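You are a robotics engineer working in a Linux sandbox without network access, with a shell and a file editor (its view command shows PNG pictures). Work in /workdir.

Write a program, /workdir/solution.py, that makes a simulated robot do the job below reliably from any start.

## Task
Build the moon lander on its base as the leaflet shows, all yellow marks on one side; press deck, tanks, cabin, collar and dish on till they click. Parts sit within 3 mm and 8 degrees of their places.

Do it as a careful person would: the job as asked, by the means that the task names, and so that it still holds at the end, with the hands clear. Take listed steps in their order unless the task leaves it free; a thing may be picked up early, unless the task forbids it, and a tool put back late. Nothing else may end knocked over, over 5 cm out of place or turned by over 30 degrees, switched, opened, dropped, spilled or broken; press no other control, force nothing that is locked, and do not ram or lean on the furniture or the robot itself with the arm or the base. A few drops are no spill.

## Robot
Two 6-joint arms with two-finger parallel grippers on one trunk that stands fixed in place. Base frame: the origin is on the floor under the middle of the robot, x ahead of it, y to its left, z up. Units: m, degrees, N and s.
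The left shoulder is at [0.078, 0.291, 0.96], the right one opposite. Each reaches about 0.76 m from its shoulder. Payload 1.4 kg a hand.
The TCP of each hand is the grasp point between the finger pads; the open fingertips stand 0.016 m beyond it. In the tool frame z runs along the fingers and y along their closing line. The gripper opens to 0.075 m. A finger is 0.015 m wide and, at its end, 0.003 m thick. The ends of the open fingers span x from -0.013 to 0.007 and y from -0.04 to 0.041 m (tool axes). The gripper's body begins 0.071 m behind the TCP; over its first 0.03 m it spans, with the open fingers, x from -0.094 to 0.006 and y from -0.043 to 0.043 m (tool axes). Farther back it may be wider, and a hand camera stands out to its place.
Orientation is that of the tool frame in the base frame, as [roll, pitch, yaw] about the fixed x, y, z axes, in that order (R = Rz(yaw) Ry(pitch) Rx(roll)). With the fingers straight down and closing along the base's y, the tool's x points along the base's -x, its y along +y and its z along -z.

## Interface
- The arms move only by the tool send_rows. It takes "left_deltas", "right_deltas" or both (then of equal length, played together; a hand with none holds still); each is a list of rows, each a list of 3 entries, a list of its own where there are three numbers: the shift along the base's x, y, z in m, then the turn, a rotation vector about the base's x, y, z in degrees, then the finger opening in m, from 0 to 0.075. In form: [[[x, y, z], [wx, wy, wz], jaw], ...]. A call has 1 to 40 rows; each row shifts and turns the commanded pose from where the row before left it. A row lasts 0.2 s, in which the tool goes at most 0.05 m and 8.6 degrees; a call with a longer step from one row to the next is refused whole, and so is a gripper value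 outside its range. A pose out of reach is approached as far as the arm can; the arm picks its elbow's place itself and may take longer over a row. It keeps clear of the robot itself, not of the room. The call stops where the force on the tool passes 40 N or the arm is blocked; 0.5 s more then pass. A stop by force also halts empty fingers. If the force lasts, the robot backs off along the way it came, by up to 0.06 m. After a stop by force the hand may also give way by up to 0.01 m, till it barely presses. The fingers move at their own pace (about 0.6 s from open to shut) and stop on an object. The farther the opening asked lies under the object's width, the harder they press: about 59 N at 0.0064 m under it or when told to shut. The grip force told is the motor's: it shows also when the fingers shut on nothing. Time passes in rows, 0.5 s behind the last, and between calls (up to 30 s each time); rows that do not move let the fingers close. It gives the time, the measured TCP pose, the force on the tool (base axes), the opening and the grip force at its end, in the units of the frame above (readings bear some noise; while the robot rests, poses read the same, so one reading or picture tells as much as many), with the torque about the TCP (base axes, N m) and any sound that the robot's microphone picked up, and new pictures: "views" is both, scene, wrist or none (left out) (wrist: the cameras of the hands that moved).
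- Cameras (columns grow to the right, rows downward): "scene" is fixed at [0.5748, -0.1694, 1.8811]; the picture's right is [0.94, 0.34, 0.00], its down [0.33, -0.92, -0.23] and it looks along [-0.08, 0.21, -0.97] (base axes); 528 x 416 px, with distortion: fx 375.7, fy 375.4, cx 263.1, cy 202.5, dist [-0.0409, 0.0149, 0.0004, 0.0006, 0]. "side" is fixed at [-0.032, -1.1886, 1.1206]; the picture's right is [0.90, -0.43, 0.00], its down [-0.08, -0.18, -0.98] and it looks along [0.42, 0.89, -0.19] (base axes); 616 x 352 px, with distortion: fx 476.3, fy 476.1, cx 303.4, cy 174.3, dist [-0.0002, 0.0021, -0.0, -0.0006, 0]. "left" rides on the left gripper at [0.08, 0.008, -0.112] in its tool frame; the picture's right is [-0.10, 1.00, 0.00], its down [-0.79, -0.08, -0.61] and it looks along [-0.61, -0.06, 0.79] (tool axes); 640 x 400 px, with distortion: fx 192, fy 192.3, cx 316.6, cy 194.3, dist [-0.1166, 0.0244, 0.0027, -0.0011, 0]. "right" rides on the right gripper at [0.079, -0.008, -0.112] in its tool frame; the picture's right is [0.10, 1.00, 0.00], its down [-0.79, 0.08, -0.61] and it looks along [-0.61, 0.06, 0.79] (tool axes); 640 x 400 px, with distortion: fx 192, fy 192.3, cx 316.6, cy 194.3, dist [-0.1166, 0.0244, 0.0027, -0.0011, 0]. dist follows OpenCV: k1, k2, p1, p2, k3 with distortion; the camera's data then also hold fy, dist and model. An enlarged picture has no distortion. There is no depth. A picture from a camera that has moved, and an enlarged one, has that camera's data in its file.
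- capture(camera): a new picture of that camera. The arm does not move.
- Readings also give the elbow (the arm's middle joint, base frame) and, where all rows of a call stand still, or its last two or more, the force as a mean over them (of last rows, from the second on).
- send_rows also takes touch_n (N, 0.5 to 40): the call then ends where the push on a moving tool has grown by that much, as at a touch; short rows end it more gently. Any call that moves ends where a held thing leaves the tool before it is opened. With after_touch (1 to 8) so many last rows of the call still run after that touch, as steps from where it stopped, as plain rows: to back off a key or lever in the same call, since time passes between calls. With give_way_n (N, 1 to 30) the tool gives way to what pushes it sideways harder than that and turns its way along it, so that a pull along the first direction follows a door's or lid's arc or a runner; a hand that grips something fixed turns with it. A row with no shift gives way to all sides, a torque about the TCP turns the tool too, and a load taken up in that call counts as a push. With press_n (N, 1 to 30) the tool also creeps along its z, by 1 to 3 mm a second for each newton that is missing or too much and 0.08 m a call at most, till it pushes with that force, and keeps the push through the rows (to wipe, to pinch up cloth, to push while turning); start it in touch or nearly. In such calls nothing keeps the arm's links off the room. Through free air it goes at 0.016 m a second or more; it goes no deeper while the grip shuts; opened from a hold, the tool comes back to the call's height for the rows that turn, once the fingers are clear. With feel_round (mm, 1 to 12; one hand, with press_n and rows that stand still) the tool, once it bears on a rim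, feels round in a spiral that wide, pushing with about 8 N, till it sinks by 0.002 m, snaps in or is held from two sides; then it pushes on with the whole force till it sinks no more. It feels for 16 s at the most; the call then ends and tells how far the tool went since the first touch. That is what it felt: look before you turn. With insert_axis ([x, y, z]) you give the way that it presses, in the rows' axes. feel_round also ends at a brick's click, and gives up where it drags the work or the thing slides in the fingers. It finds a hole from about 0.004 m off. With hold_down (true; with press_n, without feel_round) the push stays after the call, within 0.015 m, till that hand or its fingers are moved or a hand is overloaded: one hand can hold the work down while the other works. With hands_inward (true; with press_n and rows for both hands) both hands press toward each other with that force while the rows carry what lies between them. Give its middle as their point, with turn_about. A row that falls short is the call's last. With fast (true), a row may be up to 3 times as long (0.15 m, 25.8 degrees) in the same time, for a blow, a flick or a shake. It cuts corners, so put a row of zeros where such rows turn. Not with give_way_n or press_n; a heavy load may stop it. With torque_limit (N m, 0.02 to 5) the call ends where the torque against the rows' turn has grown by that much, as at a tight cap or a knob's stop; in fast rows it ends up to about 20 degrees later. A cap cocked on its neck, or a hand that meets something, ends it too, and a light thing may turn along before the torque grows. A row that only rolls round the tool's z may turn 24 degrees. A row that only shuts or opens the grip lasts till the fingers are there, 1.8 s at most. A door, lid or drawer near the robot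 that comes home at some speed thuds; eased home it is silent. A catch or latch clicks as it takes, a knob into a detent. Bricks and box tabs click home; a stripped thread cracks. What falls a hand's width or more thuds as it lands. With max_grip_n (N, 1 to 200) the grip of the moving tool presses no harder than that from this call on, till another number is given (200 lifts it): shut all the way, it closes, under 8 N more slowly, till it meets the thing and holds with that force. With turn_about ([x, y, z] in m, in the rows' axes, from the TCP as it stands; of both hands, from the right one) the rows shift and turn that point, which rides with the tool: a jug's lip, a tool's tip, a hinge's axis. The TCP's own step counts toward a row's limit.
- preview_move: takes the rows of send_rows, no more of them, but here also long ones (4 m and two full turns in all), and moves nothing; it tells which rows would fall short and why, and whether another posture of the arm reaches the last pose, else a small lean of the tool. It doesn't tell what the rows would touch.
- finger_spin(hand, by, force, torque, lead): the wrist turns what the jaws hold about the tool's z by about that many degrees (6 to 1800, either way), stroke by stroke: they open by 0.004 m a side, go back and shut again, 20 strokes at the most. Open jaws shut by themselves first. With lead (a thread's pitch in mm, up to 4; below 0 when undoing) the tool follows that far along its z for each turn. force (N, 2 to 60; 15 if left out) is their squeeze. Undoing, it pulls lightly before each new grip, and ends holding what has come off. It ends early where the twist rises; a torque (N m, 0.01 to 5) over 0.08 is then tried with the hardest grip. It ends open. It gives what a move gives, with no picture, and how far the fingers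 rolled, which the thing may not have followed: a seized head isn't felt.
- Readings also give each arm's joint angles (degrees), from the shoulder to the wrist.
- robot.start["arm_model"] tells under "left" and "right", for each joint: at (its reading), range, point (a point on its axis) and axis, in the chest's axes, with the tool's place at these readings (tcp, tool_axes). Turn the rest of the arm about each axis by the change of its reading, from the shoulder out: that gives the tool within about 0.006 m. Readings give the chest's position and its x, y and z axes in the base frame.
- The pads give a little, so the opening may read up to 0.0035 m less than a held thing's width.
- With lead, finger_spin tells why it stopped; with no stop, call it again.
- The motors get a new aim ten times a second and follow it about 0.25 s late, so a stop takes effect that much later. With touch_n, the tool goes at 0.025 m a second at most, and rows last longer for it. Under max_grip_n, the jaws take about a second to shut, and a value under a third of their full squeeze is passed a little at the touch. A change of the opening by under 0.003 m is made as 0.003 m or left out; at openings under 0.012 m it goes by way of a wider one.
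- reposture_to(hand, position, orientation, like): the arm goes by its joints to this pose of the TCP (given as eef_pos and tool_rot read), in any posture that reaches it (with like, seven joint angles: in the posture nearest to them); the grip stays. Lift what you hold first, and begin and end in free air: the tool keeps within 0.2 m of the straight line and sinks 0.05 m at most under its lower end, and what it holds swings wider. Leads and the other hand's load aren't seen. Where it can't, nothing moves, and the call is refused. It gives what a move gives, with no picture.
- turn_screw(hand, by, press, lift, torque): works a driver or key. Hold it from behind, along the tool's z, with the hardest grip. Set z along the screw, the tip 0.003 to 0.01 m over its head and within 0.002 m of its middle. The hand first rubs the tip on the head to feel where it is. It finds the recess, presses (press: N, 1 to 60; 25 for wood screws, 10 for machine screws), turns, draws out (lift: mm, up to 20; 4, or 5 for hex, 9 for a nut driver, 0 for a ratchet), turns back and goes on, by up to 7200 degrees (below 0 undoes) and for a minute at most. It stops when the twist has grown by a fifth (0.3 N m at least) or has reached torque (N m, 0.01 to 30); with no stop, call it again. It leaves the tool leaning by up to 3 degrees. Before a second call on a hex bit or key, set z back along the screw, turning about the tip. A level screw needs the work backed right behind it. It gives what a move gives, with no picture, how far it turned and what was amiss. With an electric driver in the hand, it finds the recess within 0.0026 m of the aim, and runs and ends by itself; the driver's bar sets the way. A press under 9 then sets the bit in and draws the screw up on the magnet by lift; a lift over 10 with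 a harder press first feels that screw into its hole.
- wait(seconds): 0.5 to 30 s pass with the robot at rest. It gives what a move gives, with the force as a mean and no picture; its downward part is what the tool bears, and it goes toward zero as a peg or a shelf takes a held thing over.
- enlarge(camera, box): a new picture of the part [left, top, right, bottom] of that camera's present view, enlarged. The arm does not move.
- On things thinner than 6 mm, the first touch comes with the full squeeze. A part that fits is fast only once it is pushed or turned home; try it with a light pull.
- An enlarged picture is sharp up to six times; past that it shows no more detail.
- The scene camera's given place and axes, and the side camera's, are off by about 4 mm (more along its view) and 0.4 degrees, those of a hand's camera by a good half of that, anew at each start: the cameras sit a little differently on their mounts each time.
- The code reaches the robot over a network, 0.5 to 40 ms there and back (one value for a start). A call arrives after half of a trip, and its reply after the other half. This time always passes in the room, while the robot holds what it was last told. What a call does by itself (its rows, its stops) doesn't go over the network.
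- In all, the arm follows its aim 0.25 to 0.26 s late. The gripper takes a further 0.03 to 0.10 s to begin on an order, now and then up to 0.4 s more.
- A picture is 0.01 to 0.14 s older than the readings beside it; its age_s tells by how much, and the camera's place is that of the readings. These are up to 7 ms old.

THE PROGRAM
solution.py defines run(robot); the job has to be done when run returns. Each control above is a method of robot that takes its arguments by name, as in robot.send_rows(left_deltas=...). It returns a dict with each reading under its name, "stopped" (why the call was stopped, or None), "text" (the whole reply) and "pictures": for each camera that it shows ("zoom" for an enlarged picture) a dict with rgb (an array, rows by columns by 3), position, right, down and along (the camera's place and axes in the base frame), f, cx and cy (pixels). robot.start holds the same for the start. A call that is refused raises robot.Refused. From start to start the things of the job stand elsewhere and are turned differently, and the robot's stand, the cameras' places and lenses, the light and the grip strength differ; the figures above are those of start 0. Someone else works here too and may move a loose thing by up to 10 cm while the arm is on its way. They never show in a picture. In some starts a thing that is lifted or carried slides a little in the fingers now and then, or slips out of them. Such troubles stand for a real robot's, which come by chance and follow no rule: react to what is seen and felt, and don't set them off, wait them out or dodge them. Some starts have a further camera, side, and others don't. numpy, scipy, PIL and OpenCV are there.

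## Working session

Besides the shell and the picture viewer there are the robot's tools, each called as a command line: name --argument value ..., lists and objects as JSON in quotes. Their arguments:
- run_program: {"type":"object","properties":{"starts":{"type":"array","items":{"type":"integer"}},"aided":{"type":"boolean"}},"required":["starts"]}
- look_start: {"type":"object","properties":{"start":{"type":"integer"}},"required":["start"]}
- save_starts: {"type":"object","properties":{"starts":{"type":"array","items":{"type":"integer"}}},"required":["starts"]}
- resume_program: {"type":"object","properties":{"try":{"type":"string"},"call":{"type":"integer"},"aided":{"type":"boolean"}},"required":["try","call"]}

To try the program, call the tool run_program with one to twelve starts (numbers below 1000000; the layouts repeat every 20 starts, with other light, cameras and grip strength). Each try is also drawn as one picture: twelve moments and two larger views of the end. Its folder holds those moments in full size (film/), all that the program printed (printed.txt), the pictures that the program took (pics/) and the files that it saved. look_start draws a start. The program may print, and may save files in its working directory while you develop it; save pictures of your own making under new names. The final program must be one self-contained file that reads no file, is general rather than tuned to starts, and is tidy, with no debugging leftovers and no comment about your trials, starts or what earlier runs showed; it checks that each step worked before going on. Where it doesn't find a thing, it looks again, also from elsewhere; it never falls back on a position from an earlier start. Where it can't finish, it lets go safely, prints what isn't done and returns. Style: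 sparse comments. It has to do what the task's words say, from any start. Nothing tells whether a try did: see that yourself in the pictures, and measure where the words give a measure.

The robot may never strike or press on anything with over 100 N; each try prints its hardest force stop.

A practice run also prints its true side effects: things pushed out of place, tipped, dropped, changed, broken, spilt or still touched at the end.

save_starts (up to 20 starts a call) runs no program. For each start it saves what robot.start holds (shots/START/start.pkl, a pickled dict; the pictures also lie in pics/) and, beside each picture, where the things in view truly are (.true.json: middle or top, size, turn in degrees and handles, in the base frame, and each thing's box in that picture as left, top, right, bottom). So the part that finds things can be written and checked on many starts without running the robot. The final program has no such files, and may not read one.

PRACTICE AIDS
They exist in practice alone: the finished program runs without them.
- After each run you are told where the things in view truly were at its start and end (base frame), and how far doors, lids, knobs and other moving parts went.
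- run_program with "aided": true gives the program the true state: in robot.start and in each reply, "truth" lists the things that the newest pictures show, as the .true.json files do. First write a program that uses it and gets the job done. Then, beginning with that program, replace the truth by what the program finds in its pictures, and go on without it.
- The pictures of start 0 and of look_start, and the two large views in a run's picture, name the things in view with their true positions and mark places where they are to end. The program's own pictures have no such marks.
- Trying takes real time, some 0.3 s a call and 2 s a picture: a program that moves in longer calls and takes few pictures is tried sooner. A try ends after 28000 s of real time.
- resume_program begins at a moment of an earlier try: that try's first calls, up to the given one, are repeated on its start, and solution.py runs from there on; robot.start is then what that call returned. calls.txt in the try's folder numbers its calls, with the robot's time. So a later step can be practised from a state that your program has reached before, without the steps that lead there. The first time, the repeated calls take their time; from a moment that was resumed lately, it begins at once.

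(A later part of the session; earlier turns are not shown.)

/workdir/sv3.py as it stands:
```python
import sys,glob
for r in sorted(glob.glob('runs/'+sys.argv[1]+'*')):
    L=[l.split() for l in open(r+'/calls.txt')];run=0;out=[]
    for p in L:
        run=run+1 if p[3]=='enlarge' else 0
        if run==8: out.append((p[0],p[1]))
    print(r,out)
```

run_program --starts '[187,188,189,190,191,192,193]'

```text
start 187: the program ran to its end; ended at 1479 s after 1097 calls; force stops 0; side effects: none; picture: runs/061_start187/film.png
truly, at the start (base frame, m): engine bell middle [0.514, 0.172, 0.766], turned 145.0 degrees; landing leg middle [0.568, -0.359, 0.758], turned -131.0 degrees; landing leg middle [0.665, -0.246, 0.783], turned -180.0 degrees; landing leg middle [0.473, -0.251, 0.758], turned -69.0 degrees; landing leg middle [0.647, -0.345, 0.758], turned 11.0 degrees; solar wing middle [0.501, -0.153, 0.756], turned -179.0 degrees; solar wing middle [0.432, -0.066, 0.756], turned -33.0 degrees; moon rover middle [0.548, -0.221, 0.758], turned 164.0 degrees; descent deck middle [0.656, 0.212, 0.774], turned -12.0 degrees; orange lander tank middle [0.651, 0.443, 0.754], turned -158.0 degrees; orange lander tank middle [0.432, 0.18, 0.763], turned -105.0 degrees; white lander tank middle [0.391, 0.342, 0.753], turned 82.0 degrees; white lander tank middle [0.458, 0.272, 0.763], turned -77.0 degrees; crew cabin middle [0.551, 0.496, 0.763], turned 175.0 degrees; docking collar middle [0.653, -0.295, 0.759], turned 168.0 degrees; dish antenna middle [0.468, -0.377, 0.761], turned -128.0 degrees
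truly, at the end (base frame, m): engine bell middle [0.601, 0.0, 0.79], turned -173.0 degrees; landing leg middle [0.652, 0.05, 0.799], turned 45.0 degrees; landing leg middle [0.55, -0.05, 0.799], turned -136.0 degrees; landing leg middle [0.651, -0.051, 0.799], turned -46.0 degrees; landing leg middle [0.551, 0.051, 0.799], turned 136.0 degrees; solar wing middle [0.6, -0.077, 0.86], turned -90.0 degrees; solar wing middle [0.602, 0.077, 0.86], turned 89.0 degrees; moon rover middle [0.524, 0.0, 0.774], turned 90.0 degrees; descent deck middle [0.601, 0.0, 0.833], turned -91.0 degrees; orange lander tank middle [0.602, 0.04, 0.833], turned 111.0 degrees; orange lander tank middle [0.601, -0.04, 0.833], turned -126.0 degrees; white lander tank middle [0.641, 0.0, 0.833], turned 105.0 degrees; white lander tank middle [0.561, 0.001, 0.833], turned -94.0 degrees; crew cabin middle [0.601, 0.0, 0.873], turned -91.0 degrees; docking collar middle [0.601, 0.0, 0.9], turned -169.0 degrees; dish antenna middle [0.601, 0.0, 0.916], turned -110.0 degrees
Trying again: the bell is not where it was
The lander is built.

start 188: the program ran to its end; ended at 1161 s after 932 calls; force stops 0; side effects: none; picture: runs/061_start188/film.png
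truly, at the start (base frame, m): engine bell middle [0.281, 0.077, 0.766], turned 78.0 degrees; landing leg middle [0.513, -0.228, 0.783], turned -120.0 degrees; landing leg middle [0.386, -0.255, 0.758], turned -79.0 degrees; landing leg middle [0.515, -0.294, 0.783], turned -180.0 degrees; landing leg middle [0.514, -0.384, 0.754], turned -122.0 degrees; solar wing middle [0.417, -0.17, 0.756], turned -80.0 degrees; solar wing middle [0.292, -0.024, 0.756], turned 122.0 degrees; moon rover middle [0.31, -0.278, 0.758], turned -42.0 degrees; descent deck middle [0.485, 0.195, 0.774], turned -90.0 degrees; orange lander tank middle [0.4, 0.376, 0.763], turned -49.0 degrees; orange lander tank middle [0.319, 0.263, 0.763], turned 124.0 degrees; white lander tank middle [0.346, 0.45, 0.754], turned 3.0 degrees; white lander tank middle [0.29, 0.217, 0.763], turned 167.0 degrees; crew cabin middle [0.589, 0.447, 0.763], turned -5.0 degrees; docking collar middle [0.324, -0.356, 0.759], turned 15.0 degrees; dish antenna middle [0.39, -0.396, 0.761], turned -141.0 degrees
truly, at the end (base frame, m): engine bell middle [0.45, -0.001, 0.79], turned -78.0 degrees; landing leg middle [0.4, -0.05, 0.799], turned -136.0 degrees; landing leg middle [0.501, -0.051, 0.799], turned -46.0 degrees; landing leg middle [0.4, 0.05, 0.799], turned 136.0 degrees; landing leg middle [0.502, 0.05, 0.799], turned 45.0 degrees; solar wing middle [0.45, -0.077, 0.86], turned -91.0 degrees; solar wing middle [0.451, 0.077, 0.86], turned 89.0 degrees; moon rover middle [0.374, 0.0, 0.774], turned -90.0 degrees; descent deck middle [0.451, 0.0, 0.833], turned -91.0 degrees; orange lander tank middle [0.451, 0.04, 0.833], turned -145.0 degrees; orange lander tank middle [0.45, -0.04, 0.833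], turned 151.0 degrees; white lander tank middle [0.491, -0.001, 0.833], turned -117.0 degrees; white lander tank middle [0.411, 0.0, 0.833], turned -94.0 degrees; crew cabin middle [0.451, 0.0, 0.873], turned -91.0 degrees; docking collar middle [0.451, 0.0, 0.9], turned 4.0 degrees; dish antenna middle [0.451, 0.0, 0.916], turned -110.0 degrees
The lander is built.

start 189: the program ran to its end; ended at 1317 s after 993 calls; force stops 0; side effects: none; picture: runs/061_start189/film.png
truly, at the start (base frame, m): engine bell middle [0.415, 0.095, 0.766], turned -90.0 degrees; landing leg middle [0.599, -0.447, 0.754], turned -100.0 degrees; landing leg middle [0.469, -0.464, 0.754], turned 27.0 degrees; landing leg middle [0.609, -0.238, 0.758], turned -152.0 degrees; landing leg middle [0.615, -0.392, 0.783], turned -180.0 degrees; solar wing middle [0.386, -0.075, 0.756], turned -137.0 degrees; solar wing middle [0.446, -0.214, 0.756], turned -13.0 degrees; moon rover middle [0.396, -0.294, 0.758], turned 39.0 degrees; descent deck middle [0.591, 0.175, 0.774], turned -62.0 degrees; orange lander tank middle [0.536, 0.376, 0.754], turned -156.0 degrees; orange lander tank middle [0.462, 0.159, 0.763], turned -81.0 degrees; white lander tank middle [0.457, 0.414, 0.754], turned 76.0 degrees; white lander tank middle [0.387, 0.219, 0.763], turned 136.0 degrees; crew cabin middle [0.678, 0.317, 0.772], turned -176.0 degrees; docking collar middle [0.507, -0.307, 0.759], turned -104.0 degrees; dish antenna middle [0.414, -0.419, 0.761], turned -24.0 degrees
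truly, at the end (base frame, m): engine bell middle [0.55, -0.051, 0.79], turned -146.0 degrees; landing leg middle [0.601, 0.001, 0.799], turned 46.0 degrees; landing leg middle [0.601, -0.101, 0.799], turned -45.0 degrees; landing leg middle [0.5, 0.0, 0.799], turned 135.0 degrees; landing leg middle [0.5, -0.101, 0.799], turned -135.0 degrees; solar wing middle [0.55, 0.027, 0.86], turned 90.0 degrees; solar wing middle [0.551, -0.127, 0.86], turned -90.0 degrees; moon rover middle [0.474, -0.05, 0.774], turned 90.0 degrees; descent deck middle [0.551, -0.05, 0.833], turned -90.0 degrees; orange lander tank middle [0.55, -0.01, 0.833], turned -172.0 degrees; orange lander tank middle [0.551, -0.09, 0.833], turned -66.0 degrees; white lander tank middle [0.591, -0.05, 0.833], turned 81.0 degrees; white lander tank middle [0.511, -0.05, 0.833], turned 127.0 degrees; crew cabin middle [0.551, -0.05, 0.873], turned -90.0 degrees; docking collar middle [0.551, -0.05, 0.9], turned -64.0 degrees; dish antenna middle [0.551, -0.05, 0.916], turned 41.0 degrees
The lander is built.

start 190: the program ran to its end; ended at 1230 s after 928 calls; force stops 0; side effects: none; picture: runs/061_start190/film.png
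truly, at the start (base frame, m): engine bell middle [0.394, 0.144, 0.766], turned 147.0 degrees; landing leg middle [0.615, -0.198, 0.783], turned -180.0 degrees; landing leg middle [0.414, -0.182, 0.758], turned -98.0 degrees; landing leg middle [0.568, -0.255, 0.758], turned 20.0 degrees; landing leg middle [0.465, -0.408, 0.754], turned 51.0 degrees; solar wing middle [0.555, -0.141, 0.756], turned -2.0 degrees; solar wing middle [0.391, -0.04, 0.756], turned 78.0 degrees; moon rover middle [0.413, -0.298, 0.758], turned 113.0 degrees; descent deck middle [0.585, 0.195, 0.774], turned -90.0 degrees; orange lander tank middle [0.46, 0.396, 0.763], turned 123.0 degrees; orange lander tank middle [0.475, 0.235, 0.763], turned -90.0 degrees; white lander tank middle [0.391, 0.427, 0.754], turned -112.0 degrees; white lander tank middle [0.403, 0.223, 0.763], turned -102.0 degrees; crew cabin middle [0.575, 0.409, 0.771], turned -137.0 degrees; docking collar middle [0.591, -0.387, 0.759], turned -112.0 degrees; dish antenna middle [0.517, -0.272, 0.761], turned 86.0 degrees
truly, at the end (base frame, m): engine bell middle [0.55, 0.0, 0.79], turned -145.0 degrees; landing leg middle [0.5, -0.051, 0.799], turned -135.0 degrees; landing leg middle [0.601, 0.051, 0.799], turned 46.0 degrees; landing leg middle [0.5, 0.05, 0.799], turned 135.0 degrees; landing leg middle [0.601, -0.051, 0.799], turned -46.0 degrees; solar wing middle [0.549, 0.077, 0.86], turned 91.0 degrees; solar wing middle [0.552, -0.077, 0.86], turned -89.0 degrees; moon rover middle [0.474, 0.0, 0.774], turned 90.0 degrees; descent deck middle [0.551, 0.0, 0.833], turned -90.0 degrees; orange lander tank middle [0.551, -0.04, 0.833], turned 144.0 degrees; orange lander tank middle [0.551, 0.04,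 0.833], turned 149.0 degrees; white lander tank middle [0.591, 0.0, 0.833], turned -100.0 degrees; white lander tank middle [0.511, 0.0, 0.833], turned 4.0 degrees; crew cabin middle [0.551, 0.0, 0.873], turned -89.0 degrees; docking collar middle [0.551, 0.0, 0.9], turned -136.0 degrees; dish antenna middle [0.551, 0.0, 0.916], turned 99.0 degrees
The lander is built.

start 191: the program ran to its end; ended at 1175 s after 899 calls; force stops 0; side effects: none; picture: runs/061_start191/film.png
truly, at the start (base frame, m): engine bell middle [0.348, 0.227, 0.766], turned -40.0 degrees; landing leg middle [0.363, -0.241, 0.758], turned -163.0 degrees; landing leg middle [0.442, -0.192, 0.758], turned 116.0 degrees; landing leg middle [0.565, -0.194, 0.783], turned 180.0 degrees; landing leg middle [0.564, -0.236, 0.761], turned -45.0 degrees; solar wing middle [0.48, -0.086, 0.756], turned -90.0 degrees; solar wing middle [0.4, -0.086, 0.756], turned -90.0 degrees; moon rover middle [0.361, -0.167, 0.758], turned 50.0 degrees; descent deck middle [0.535, 0.295, 0.774], turned -90.0 degrees; orange lander tank middle [0.439, 0.439, 0.763], turned 51.0 degrees; orange lander tank middle [0.425, 0.335, 0.763], turned -90.0 degrees; white lander tank middle [0.367, 0.383, 0.763], turned -13.0 degrees; white lander tank middle [0.377, 0.311, 0.763], turned -62.0 degrees; crew cabin middle [0.647, 0.46, 0.769], turned 103.0 degrees; docking collar middle [0.489, -0.308, 0.756], turned -34.0 degrees; dish antenna middle [0.433, -0.262, 0.761], turned 175.0 degrees
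truly, at the end (base frame, m): engine bell middle [0.5, 0.101, 0.79], turned 3.0 degrees; landing leg middle [0.551, 0.049, 0.799], turned -45.0 degrees; landing leg middle [0.45, 0.151, 0.799], turned 135.0 degrees; landing leg middle [0.45, 0.049, 0.799], turned -134.0 degrees; landing leg middle [0.551, 0.152, 0.799], turned 47.0 degrees; solar wing middle [0.5, 0.177, 0.86], turned 90.0 degrees; solar wing middle [0.501, 0.023, 0.86], turned -90.0 degrees; moon rover middle [0.424, 0.1, 0.774], turned 90.0 degrees; descent deck middle [0.5, 0.1, 0.833], turned -90.0 degrees; orange lander tank middle [0.501, 0.06, 0.833], turned -35.0 degrees; orange lander tank middle [0.5, 0.14, 0.833], turned 147.0 degrees; white lander tank middle [0.46, 0.1, 0.833], turned -57.0 degrees; white lander tank middle [0.54, 0.1, 0.833], turned -69.0 degrees; crew cabin middle [0.5, 0.1, 0.873], turned -90.0 degrees; docking collar middle [0.5, 0.1, 0.9], turned 110.0 degrees; dish antenna middle [0.5, 0.1, 0.916], turned -167.0 degrees
The lander is built.

start 192: the program ran to its end; ended at 1222 s after 995 calls; force stops 0; side effects: none; picture: runs/061_start192/film.png
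truly, at the start (base frame, m): engine bell middle [0.32, 0.079, 0.766], turned 21.0 degrees; landing leg middle [0.565, -0.298, 0.783], turned -180.0 degrees; landing leg middle [0.539, -0.376, 0.758], turned 52.0 degrees; landing leg middle [0.443, -0.374, 0.758], turned 27.0 degrees; landing leg middle [0.565, -0.442, 0.783], turned -180.0 degrees; solar wing middle [0.48, -0.286, 0.756], turned -90.0 degrees; solar wing middle [0.323, -0.242, 0.756], turned 70.0 degrees; moon rover middle [0.35, -0.389, 0.758], turned 134.0 degrees; descent deck middle [0.535, 0.095, 0.774], turned -90.0 degrees; orange lander tank middle [0.626, 0.221, 0.763], turned 168.0 degrees; orange lander tank middle [0.327, 0.148, 0.763], turned -171.0 degrees; white lander tank middle [0.464, 0.374, 0.754], turned 150.0 degrees; white lander tank middle [0.424, 0.082, 0.763], turned 135.0 degrees; crew cabin middle [0.505, 0.276, 0.772], turned 103.0 degrees; docking collar middle [0.371, -0.493, 0.759], turned -164.0 degrees; dish antenna middle [0.499, -0.472, 0.761], turned -152.0 degrees
truly, at the end (base frame, m): engine bell middle [0.5, -0.1, 0.79], turned 9.0 degrees; landing leg middle [0.449, -0.15, 0.799], turned -136.0 degrees; landing leg middle [0.552, -0.05, 0.799], turned 44.0 degrees; landing leg middle [0.551, -0.15, 0.799], turned -45.0 degrees; landing leg middle [0.449, -0.05, 0.799], turned 138.0 degrees; solar wing middle [0.5, -0.177, 0.86], turned -90.0 degrees; solar wing middle [0.501, -0.023, 0.86], turned 90.0 degrees; moon rover middle [0.423, -0.1, 0.774], turned 91.0 degrees; descent deck middle [0.501, -0.1, 0.833], turned -90.0 degrees; orange lander tank middle [0.501, -0.06, 0.833], turned 57.0 degrees; orange lander tank middle [0.5, -0.14, 0.833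], turned 150.0 degrees; white lander tank middle [0.541, -0.1, 0.833], turned 66.0 degrees; white lander tank middle [0.461, -0.1, 0.833], turned 121.0 degrees; crew cabin middle [0.501, -0.1, 0.873], turned -90.0 degrees; docking collar middle [0.501, -0.1, 0.9], turned -64.0 degrees; dish antenna middle [0.501, -0.1, 0.916], turned -161.0 degrees
Trying again: the right arm was stopped
The lander is built.

start 193: the program ran to its end; ended at 1276 s after 975 calls; force stops 0; side effects: none; picture: runs/061_start193/film.png
truly, at the start (base frame, m): engine bell middle [0.372, -0.071, 0.766], turned -9.0 degrees; landing leg middle [0.615, -0.248, 0.783], turned -180.0 degrees; landing leg middle [0.581, -0.467, 0.754], turned 45.0 degrees; landing leg middle [0.44, -0.34, 0.758], turned -93.0 degrees; landing leg middle [0.574, -0.314, 0.758], turned 170.0 degrees; solar wing middle [0.53, -0.236, 0.756], turned -90.0 degrees; solar wing middle [0.443, -0.192, 0.756], turned -11.0 degrees; moon rover middle [0.482, -0.332, 0.758], turned 179.0 degrees; descent deck middle [0.608, 0.139, 0.774], turned 23.0 degrees; orange lander tank middle [0.578, 0.33, 0.763], turned 87.0 degrees; orange lander tank middle [0.475, 0.185, 0.763], turned -90.0 degrees; white lander tank middle [0.489, 0.273, 0.763], turned 57.0 degrees; white lander tank middle [0.378, 0.152, 0.763], turned 94.0 degrees; crew cabin middle [0.516, 0.414, 0.763], turned -172.0 degrees; docking collar middle [0.395, -0.297, 0.759], turned -18.0 degrees; dish antenna middle [0.496, -0.443, 0.761], turned -46.0 degrees
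truly, at the end (base frame, m): engine bell middle [0.551, -0.05, 0.79], turned -21.0 degrees; landing leg middle [0.5, -0.1, 0.799], turned -135.0 degrees; landing leg middle [0.601, -0.101, 0.799], turned -47.0 degrees; landing leg middle [0.603, 0.0, 0.799], turned 41.0 degrees; landing leg middle [0.501, 0.001, 0.799], turned 134.0 degrees; solar wing middle [0.551, 0.027, 0.86], turned 90.0 degrees; solar wing middle [0.551, -0.127, 0.86], turned -90.0 degrees; moon rover middle [0.474, -0.05, 0.774], turned -90.0 degrees; descent deck middle [0.551, -0.05, 0.833], turned -90.0 degrees; orange lander tank middle [0.551, -0.01, 0.833], turned -6.0 degrees; orange lander tank middle [0.551, -0.09, 0.833], turned -53.0 degrees; white lander tank middle [0.591, -0.05, 0.833], turned 56.0 degrees; white lander tank middle [0.511, -0.049, 0.833], turned 77.0 degrees; crew cabin middle [0.551, -0.05, 0.873], turned -90.0 degrees; docking collar middle [0.551, -0.05, 0.9], turned -28.0 degrees; dish antenna middle [0.551, -0.05, 0.916], turned -31.0 degrees
Trying again: the leg is not where it was
The lander is built.
```

```bash
cd /workdir; python sv3.py 061
```

```text
runs/061_start187 [('13', '6.7'), ('43', '78.4')]
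runs/061_start188 [('13', '8.4')]
runs/061_start189 [('13', '7.8')]
runs/061_start190 [('13', '7.2')]
runs/061_start191 [('13', '7.0')]
runs/061_start192 [('13', '6.6'), ('507', '592.2')]
runs/061_start193 [('13', '8.2'), ('430', '517.0')]
```

run_program --starts '[194,195,196,197,198,200]'

```text
start 194: the program ran to its end; ended at 1150 s after 909 calls; force stops 0; side effects: none; picture: runs/062_start194/film.png
truly, at the start (base frame, m): engine bell middle [0.349, 0.268, 0.766], turned 29.0 degrees; landing leg middle [0.545, -0.182, 0.76], turned 161.0 degrees; landing leg middle [0.532, -0.211, 0.758], turned -24.0 degrees; landing leg middle [0.593, -0.301, 0.754], turned -163.0 degrees; landing leg middle [0.378, -0.296, 0.754], turned 57.0 degrees; solar wing middle [0.48, -0.086, 0.756], turned -90.0 degrees; solar wing middle [0.336, -0.1, 0.756], turned 112.0 degrees; moon rover middle [0.411, -0.097, 0.758], turned -34.0 degrees; descent deck middle [0.535, 0.295, 0.774], turned -90.0 degrees; orange lander tank middle [0.402, 0.445, 0.763], turned -59.0 degrees; orange lander tank middle [0.434, 0.291, 0.763], turned 94.0 degrees; white lander tank middle [0.473, 0.46, 0.763], turned -110.0 degrees; white lander tank middle [0.349, 0.347, 0.763], turned -171.0 degrees; crew cabin middle [0.564, 0.478, 0.772], turned -55.0 degrees; docking collar middle [0.457, -0.189, 0.759], turned -162.0 degrees; dish antenna middle [0.471, -0.278, 0.761], turned -32.0 degrees
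truly, at the end (base frame, m): engine bell middle [0.5, 0.1, 0.79], turned 90.0 degrees; landing leg middle [0.551, 0.049, 0.799], turned -46.0 degrees; landing leg middle [0.449, 0.151, 0.799], turned 136.0 degrees; landing leg middle [0.551, 0.151, 0.799], turned 46.0 degrees; landing leg middle [0.448, 0.051, 0.799], turned -139.0 degrees; solar wing middle [0.5, 0.023, 0.86], turned -91.0 degrees; solar wing middle [0.501, 0.177, 0.86], turned 89.0 degrees; moon rover middle [0.423, 0.1, 0.774], turned -90.0 degrees; descent deck middle [0.501, 0.1, 0.833], turned -90.0 degrees; orange lander tank middle [0.5, 0.06, 0.833], turned -163.0 degrees; orange lander tank middle [0.501, 0.14, 0.833], turned 32.0 degrees; white lander tank middle [0.461, 0.1, 0.833], turned -135.0 degrees; white lander tank middle [0.541, 0.1, 0.833], turned 157.0 degrees; crew cabin middle [0.501, 0.1, 0.873], turned -91.0 degrees; docking collar middle [0.501, 0.1, 0.9], turned 176.0 degrees; dish antenna middle [0.501, 0.1, 0.916], turned 43.0 degrees
The lander is built.

start 195: the program ran to its end; ended at 1190 s after 934 calls; force stops 0; side effects: none; picture: runs/062_start195/film.png
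truly, at the start (base frame, m): engine bell middle [0.279, 0.029, 0.766], turned -157.0 degrees; landing leg middle [0.386, -0.328, 0.758], turned 11.0 degrees; landing leg middle [0.508, -0.239, 0.758], turned 2.0 degrees; landing leg middle [0.393, -0.401, 0.758], turned -134.0 degrees; landing leg middle [0.521, -0.452, 0.756], turned 116.0 degrees; solar wing middle [0.39, -0.205, 0.756], turned 7.0 degrees; solar wing middle [0.271, -0.131, 0.756], turned 118.0 degrees; moon rover middle [0.438, -0.459, 0.755], turned -27.0 degrees; descent deck middle [0.485, 0.145, 0.774], turned -90.0 degrees; orange lander tank middle [0.354, 0.365, 0.753], turned 0.0 degrees; orange lander tank middle [0.337, 0.142, 0.763], turned -4.0 degrees; white lander tank middle [0.348, 0.29, 0.763], turned -135.0 degrees; white lander tank middle [0.272, 0.155, 0.763], turned 129.0 degrees; crew cabin middle [0.464, 0.297, 0.772], turned 27.0 degrees; docking collar middle [0.444, -0.396, 0.759], turned 161.0 degrees; dish antenna middle [0.329, -0.331, 0.761], turned -152.0 degrees
truly, at the end (base frame, m): engine bell middle [0.45, -0.051, 0.79], turned 46.0 degrees; landing leg middle [0.501, 0.0, 0.799], turned 45.0 degrees; landing leg middle [0.399, 0.001, 0.799], turned 135.0 degrees; landing leg middle [0.501, -0.101, 0.799], turned -46.0 degrees; landing leg middle [0.399, -0.1, 0.799], turned -135.0 degrees; solar wing middle [0.45, -0.127, 0.86], turned -90.0 degrees; solar wing middle [0.45, 0.027, 0.86], turned 90.0 degrees; moon rover middle [0.373, -0.05, 0.774], turned 90.0 degrees; descent deck middle [0.45, -0.05, 0.833], turned -90.0 degrees; orange lander tank middle [0.45, -0.01, 0.833], turned 103.0 degrees; orange lander tank middle [0.45, -0.09, 0.833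], turned 72.0 degrees; white lander tank middle [0.49, -0.05, 0.833], turned 132.0 degrees; white lander tank middle [0.41, -0.05, 0.833], turned -116.0 degrees; crew cabin middle [0.45, -0.05, 0.873], turned -90.0 degrees; docking collar middle [0.45, -0.05, 0.9], turned 102.0 degrees; dish antenna middle [0.45, -0.05, 0.916], turned -158.0 degrees
Trying again: the cabin is not where it was
The lander is built.

start 196: the program ran to its end; ended at 1332 s after 990 calls; force stops 0; side effects: none; picture: runs/062_start196/film.png
truly, at the start (base frame, m): engine bell middle [0.445, 0.073, 0.766], turned -158.0 degrees; landing leg middle [0.67, -0.265, 0.783], turned -164.0 degrees; landing leg middle [0.468, -0.287, 0.758], turned 153.0 degrees; landing leg middle [0.676, -0.417, 0.75], turned 134.0 degrees; landing leg middle [0.611, -0.345, 0.758], turned 178.0 degrees; solar wing middle [0.595, -0.176, 0.756], turned -97.0 degrees; solar wing middle [0.475, -0.149, 0.756], turned 23.0 degrees; moon rover middle [0.519, -0.383, 0.758], turned -57.0 degrees; descent deck middle [0.673, 0.217, 0.774], turned -7.0 degrees; orange lander tank middle [0.494, 0.391, 0.763], turned 25.0 degrees; orange lander tank middle [0.473, 0.246, 0.763], turned -84.0 degrees; white lander tank middle [0.482, 0.48, 0.754], turned 48.0 degrees; white lander tank middle [0.527, 0.182, 0.763], turned 72.0 degrees; crew cabin middle [0.737, 0.367, 0.772], turned 52.0 degrees; docking collar middle [0.57, -0.269, 0.759], turned 167.0 degrees; dish antenna middle [0.463, -0.422, 0.755], turned -4.0 degrees
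truly, at the end (base frame, m): engine bell middle [0.601, -0.001, 0.79], turned -157.0 degrees; landing leg middle [0.55, -0.051, 0.799], turned -136.0 degrees; landing leg middle [0.55, 0.05, 0.799], turned 135.0 degrees; landing leg middle [0.652, -0.05, 0.799], turned -43.0 degrees; landing leg middle [0.651, 0.051, 0.799], turned 46.0 degrees; solar wing middle [0.601, -0.077, 0.86], turned -90.0 degrees; solar wing middle [0.601, 0.077, 0.86], turned 90.0 degrees; moon rover middle [0.524, -0.001, 0.774], turned -90.0 degrees; descent deck middle [0.601, 0.0, 0.833], turned -90.0 degrees; orange lander tank middle [0.601, -0.04, 0.833], turned 64.0 degrees; orange lander tank middle [0.601, 0.04, 0.833], turned -101.0 degrees; white lander tank middle [0.641, 0.0, 0.833], turned 46.0 degrees; white lander tank middle [0.561, 0.0, 0.833], turned 57.0 degrees; crew cabin middle [0.601, 0.0, 0.873], turned -90.0 degrees; docking collar middle [0.601, 0.0, 0.9], turned -144.0 degrees; dish antenna middle [0.601, 0.0, 0.916], turned 88.0 degrees
The lander is built.

start 197: the program ran to its end; ended at 1163 s after 862 calls; force stops 0; side effects: none; picture: runs/062_start197/film.png
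truly, at the start (base frame, m): engine bell middle [0.315, 0.145, 0.766], turned -90.0 degrees; landing leg middle [0.481, -0.333, 0.758], turned 163.0 degrees; landing leg middle [0.46, -0.255, 0.758], turned 17.0 degrees; landing leg middle [0.342, -0.208, 0.758], turned 132.0 degrees; landing leg middle [0.323, -0.293, 0.758], turned 61.0 degrees; solar wing middle [0.269, 0.018, 0.756], turned 76.0 degrees; solar wing middle [0.279, -0.104, 0.756], turned -129.0 degrees; moon rover middle [0.436, -0.197, 0.758], turned 119.0 degrees; descent deck middle [0.485, 0.195, 0.774], turned -90.0 degrees; orange lander tank middle [0.475, 0.474, 0.754], turned 114.0 degrees; orange lander tank middle [0.314, 0.255, 0.763], turned 26.0 degrees; white lander tank middle [0.371, 0.328, 0.763], turned 5.0 degrees; white lander tank middle [0.322, 0.209, 0.763], turned 4.0 degrees; crew cabin middle [0.507, 0.39, 0.772], turned 24.0 degrees; docking collar middle [0.364, -0.41, 0.756], turned 150.0 degrees; dish antenna middle [0.495, -0.427, 0.755], turned -159.0 degrees
truly, at the end (base frame, m): engine bell middle [0.45, 0.001, 0.79], turned -54.0 degrees; landing leg middle [0.399, -0.05, 0.799], turned -137.0 degrees; landing leg middle [0.4, 0.051, 0.799], turned 135.0 degrees; landing leg middle [0.501, -0.051, 0.799], turned -45.0 degrees; landing leg middle [0.501, 0.051, 0.799], turned 46.0 degrees; solar wing middle [0.451, 0.077, 0.86], turned 90.0 degrees; solar wing middle [0.45, -0.077, 0.86], turned -90.0 degrees; moon rover middle [0.373, 0.0, 0.774], turned -90.0 degrees; descent deck middle [0.451, 0.0, 0.833], turned -90.0 degrees; orange lander tank middle [0.45, -0.04, 0.833], turned 75.0 degrees; orange lander tank middle [0.451, 0.04, 0.833],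 turned -124.0 degrees; white lander tank middle [0.411, 0.0, 0.833], turned 20.0 degrees; white lander tank middle [0.491, 0.0, 0.833], turned -99.0 degrees; crew cabin middle [0.451, 0.0, 0.873], turned -90.0 degrees; docking collar middle [0.451, 0.0, 0.9], turned -159.0 degrees; dish antenna middle [0.451, 0.0, 0.916], turned -41.0 degrees
The lander is built.

start 198: the program ran to its end; ended at 1617 s after 1225 calls; force stops 0; side effects: none; picture: runs/062_start198/film.png
truly, at the start (base frame, m): engine bell middle [0.416, 0.086, 0.766], turned 70.0 degrees; landing leg middle [0.665, -0.248, 0.783], turned -180.0 degrees; landing leg middle [0.665, -0.296, 0.783], turned -180.0 degrees; landing leg middle [0.569, -0.415, 0.758], turned -49.0 degrees; landing leg middle [0.665, -0.392, 0.783], turned -180.0 degrees; solar wing middle [0.421, -0.087, 0.756], turned -102.0 degrees; solar wing middle [0.484, -0.202, 0.756], turned 8.0 degrees; moon rover middle [0.568, -0.256, 0.758], turned -120.0 degrees; descent deck middle [0.635, 0.145, 0.774], turned -90.0 degrees; orange lander tank middle [0.538, 0.323, 0.763], turned -139.0 degrees; orange lander tank middle [0.727, 0.217, 0.763], turned 161.0 degrees; white lander tank middle [0.66, 0.439, 0.754], turned -171.0 degrees; white lander tank middle [0.414, 0.164, 0.763], turned 91.0 degrees; crew cabin middle [0.592, 0.258, 0.772], turned -176.0 degrees; docking collar middle [0.449, -0.401, 0.759], turned -79.0 degrees; dish antenna middle [0.508, -0.349, 0.761], turned -128.0 degrees
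truly, at the end (base frame, m): engine bell middle [0.6, -0.05, 0.79], turned 61.0 degrees; landing leg middle [0.55, -0.1, 0.799], turned -136.0 degrees; landing leg middle [0.651, 0.001, 0.799], turned 46.0 degrees; landing leg middle [0.652, -0.1, 0.799], turned -42.0 degrees; landing leg middle [0.549, 0.001, 0.799], turned 136.0 degrees; solar wing middle [0.6, -0.127, 0.86], turned -90.0 degrees; solar wing middle [0.601, 0.027, 0.86], turned 90.0 degrees; moon rover middle [0.524, -0.05, 0.774], turned -91.0 degrees; descent deck middle [0.601, -0.05, 0.833], turned -90.0 degrees; orange lander tank middle [0.601, -0.01, 0.833], turned -160.0 degrees; orange lander tank middle [0.601, -0.09, 0.833], turned 123.0 degrees; white lander tank middle [0.641, -0.05, 0.833], turned 80.0 degrees; white lander tank middle [0.561, -0.05, 0.833], turned 45.0 degrees; crew cabin middle [0.601, -0.05, 0.873], turned -90.0 degrees; docking collar middle [0.601, -0.05, 0.9], turned 2.0 degrees; dish antenna middle [0.601, -0.05, 0.916], turned -113.0 degrees
Trying again: the left arm cannot reach
The lander is built.

start 200: the program ran to its end; ended at 1312 s after 1041 calls; force stops 0; side effects: none; picture: runs/062_start200/film.png
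truly, at the start (base frame, m): engine bell middle [0.404, 0.196, 0.766], turned -93.0 degrees; landing leg middle [0.406, -0.183, 0.758], turned 109.0 degrees; landing leg middle [0.596, -0.08, 0.758], turned 4.0 degrees; landing leg middle [0.573, -0.314, 0.754], turned 19.0 degrees; landing leg middle [0.573, -0.2, 0.758], turned -42.0 degrees; solar wing middle [0.502, -0.077, 0.756], turned -11.0 degrees; solar wing middle [0.391, 0.036, 0.756], turned -84.0 degrees; moon rover middle [0.508, -0.267, 0.758], turned -28.0 degrees; descent deck middle [0.62, 0.285, 0.774], turned -4.0 degrees; orange lander tank middle [0.702, 0.469, 0.753], turned -83.0 degrees; orange lander tank middle [0.393, 0.283, 0.763], turned 44.0 degrees; white lander tank middle [0.408, 0.472, 0.763], turned 117.0 degrees; white lander tank middle [0.409, 0.375, 0.763], turned 52.0 degrees; crew cabin middle [0.541, 0.458, 0.772], turned -169.0 degrees; docking collar middle [0.444, -0.288, 0.759], turned 121.0 degrees; dish antenna middle [0.503, -0.203, 0.761], turned 28.0 degrees
truly, at the end (base frame, m): engine bell middle [0.55, 0.101, 0.79], turned -82.0 degrees; landing leg middle [0.5, 0.151, 0.799], turned 136.0 degrees; landing leg middle [0.602, 0.15, 0.799], turned 43.0 degrees; landing leg middle [0.601, 0.049, 0.799], turned -45.0 degrees; landing leg middle [0.5, 0.05, 0.799], turned -135.0 degrees; solar wing middle [0.551, 0.023, 0.86], turned -90.0 degrees; solar wing middle [0.55, 0.177, 0.86], turned 90.0 degrees; moon rover middle [0.474, 0.1, 0.774], turned -90.0 degrees; descent deck middle [0.551, 0.1, 0.833], turned -90.0 degrees; orange lander tank middle [0.551, 0.06, 0.833], turned 156.0 degrees; orange lander tank middle [0.551, 0.14, 0.833], turned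 -92.0 degrees; white lander tank middle [0.511, 0.1, 0.833], turned 122.0 degrees; white lander tank middle [0.591, 0.1, 0.833], turned 89.0 degrees; crew cabin middle [0.551, 0.1, 0.873], turned -90.0 degrees; docking collar middle [0.551, 0.1, 0.9], turned -157.0 degrees; dish antenna middle [0.551, 0.1, 0.916], turned 3.0 degrees
The lander is built.
```

```bash
cd /workdir; python sv3.py 062; python bp.py 061_start192 545 592.1 | cut -c1-70; python bp.py 061_start192 545 592.15 3 0.66; cp v/a.png v/c.png; echo; python bp.py 060_start181 530 660 | cut -c1-60 | tr '\n' '|'
```

```text
runs/062_start194 [('13', '6.6')]
runs/062_start195 [('13', '7.6'), ('703', '875.7')]
runs/062_start196 [('13', '7.3')]
runs/062_start197 [('13', '8.0')]
runs/062_start198 [('13', '6.8'), ('29', '42.9')]
runs/062_start200 [('13', '6.8')]

471 546.5 send_rows  
472 547.4 send_rows  p259 p260 
475 549.6 send_rows  
476 550.4 send_rows  p261 p262 
479 552.5 send_rows  
480 554.0 send_rows  
481 555.8 send_rows  p263 p264 
484 560.1 send_rows  
485 568.3 send_rows  
486 575.2 send_rows  
487 576.0 reposture_to  p265 p266 
490 577.7 send_rows  
491 579.9 send_rows  p267 
493 580.7 send_rows  
494 581.4 reposture_to  
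495 582.5 send_rows  
496 583.7 send_rows  
497 585.4 send_rows  
498 591.9 send_rows  p268 p269 p270 p271 p272 p273 p274

|410 530.2 send_rows  |411 538.8 send_rows  |412 547.0 send_rows  |413 547.7 reposture_to  p220 p221 |416 550.2 send_rows  |417 551.8 send_rows  |418 553.3 send_rows  |419 555.3 send_rows  p222 |421 556.9 send_rows  |422 558.1 send_rows  |423 559.2 send_rows  |424 560.4 send_rows  |425 562.1 send_rows  |426 568.6 send_rows  p223 p224 p225 p226 p227 p228 p229 p230|445 590.1 send_rows  |446 590.9 reposture_to  p241 p242 |449 593.5 send_rows  |450 595.4 send_rows  p243 |452 597.1 send_rows  |453 598.6 send_rows  |454 600.4 send_rows  |455 601.5 send_rows  |456 603.2 send_rows  p244 |458 609.2 send_rows  |459 609.9 reposture_to  p245 p246 |462 619.8 send_rows  |463 622.7 send_rows  |464 623.4 reposture_to  p247 |466 624.7 send_rows  |467 626.5 send_rows  |468 628.2 send_rows  p248 p249 |471 639.7 send_rows  |472 641.8 send_rows  |473 645.1 send_rows  |474 645.9 reposture_to  p250 |476 651.1 send_rows  |477 651.9 reposture_to  p251 |479 654.1 send_rows  p252 |481 656.2 send_rows  |482 657.8 send_rows  |483 659.3 send_rows  p253|
```

View /workdir/v/c.png

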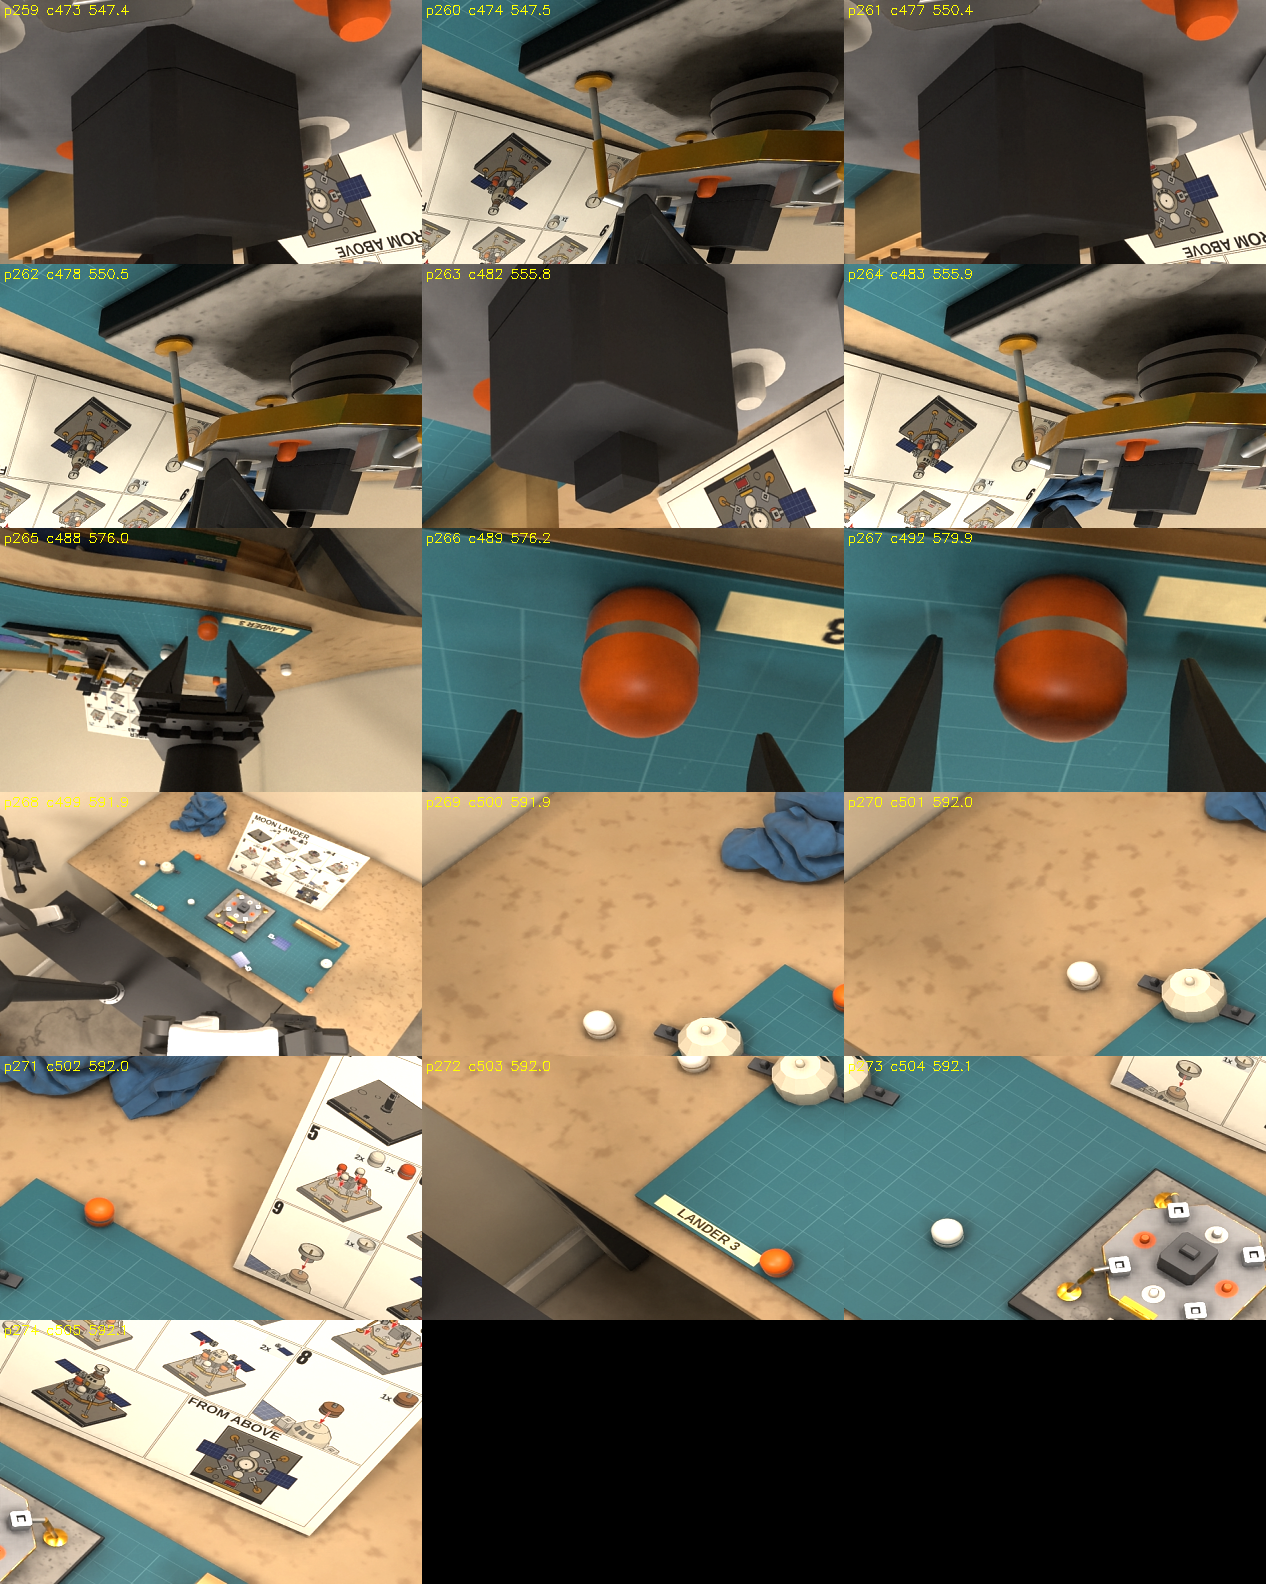

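```bash
cd /workdir && python bp.py 060_start181 530 660 4 0.5 221 222 243 244 246 247 248 249; cp v/a.png v/c.png
python - <<'E'
import glob,cv2,numpy as np
rows=[]
for run,call in (('060_start183',294),('060_start184',44),('060_start186',414),('061_start187',43),('061_start193',430),('062_start195',703)):
    F=sorted([f for f in glob.glob(f'runs/{run}/pics/*.png') if '/000_' not in f],key=lambda f:int(f.split('/')[-1].split('_')[0]))
    P=[int(l.split()[0]) for l in open(f'runs/{run}/calls.txt') if l.split()[3] in('capture','enlarge')]
    k=P.index(call-8)
    ims=[cv2.resize(cv2.imread(F[j]),(480,330),interpolation=cv2.INTER_AREA) for j in (0,k-1,k)]
    cv2.putText(ims[0],run,(3,14),0,.5,(0,255,255),1);rows.append(np.hstack(ims))
cv2.imwrite('v/a.png',np.vstack(rows))
E
```

```text
(no output)
```

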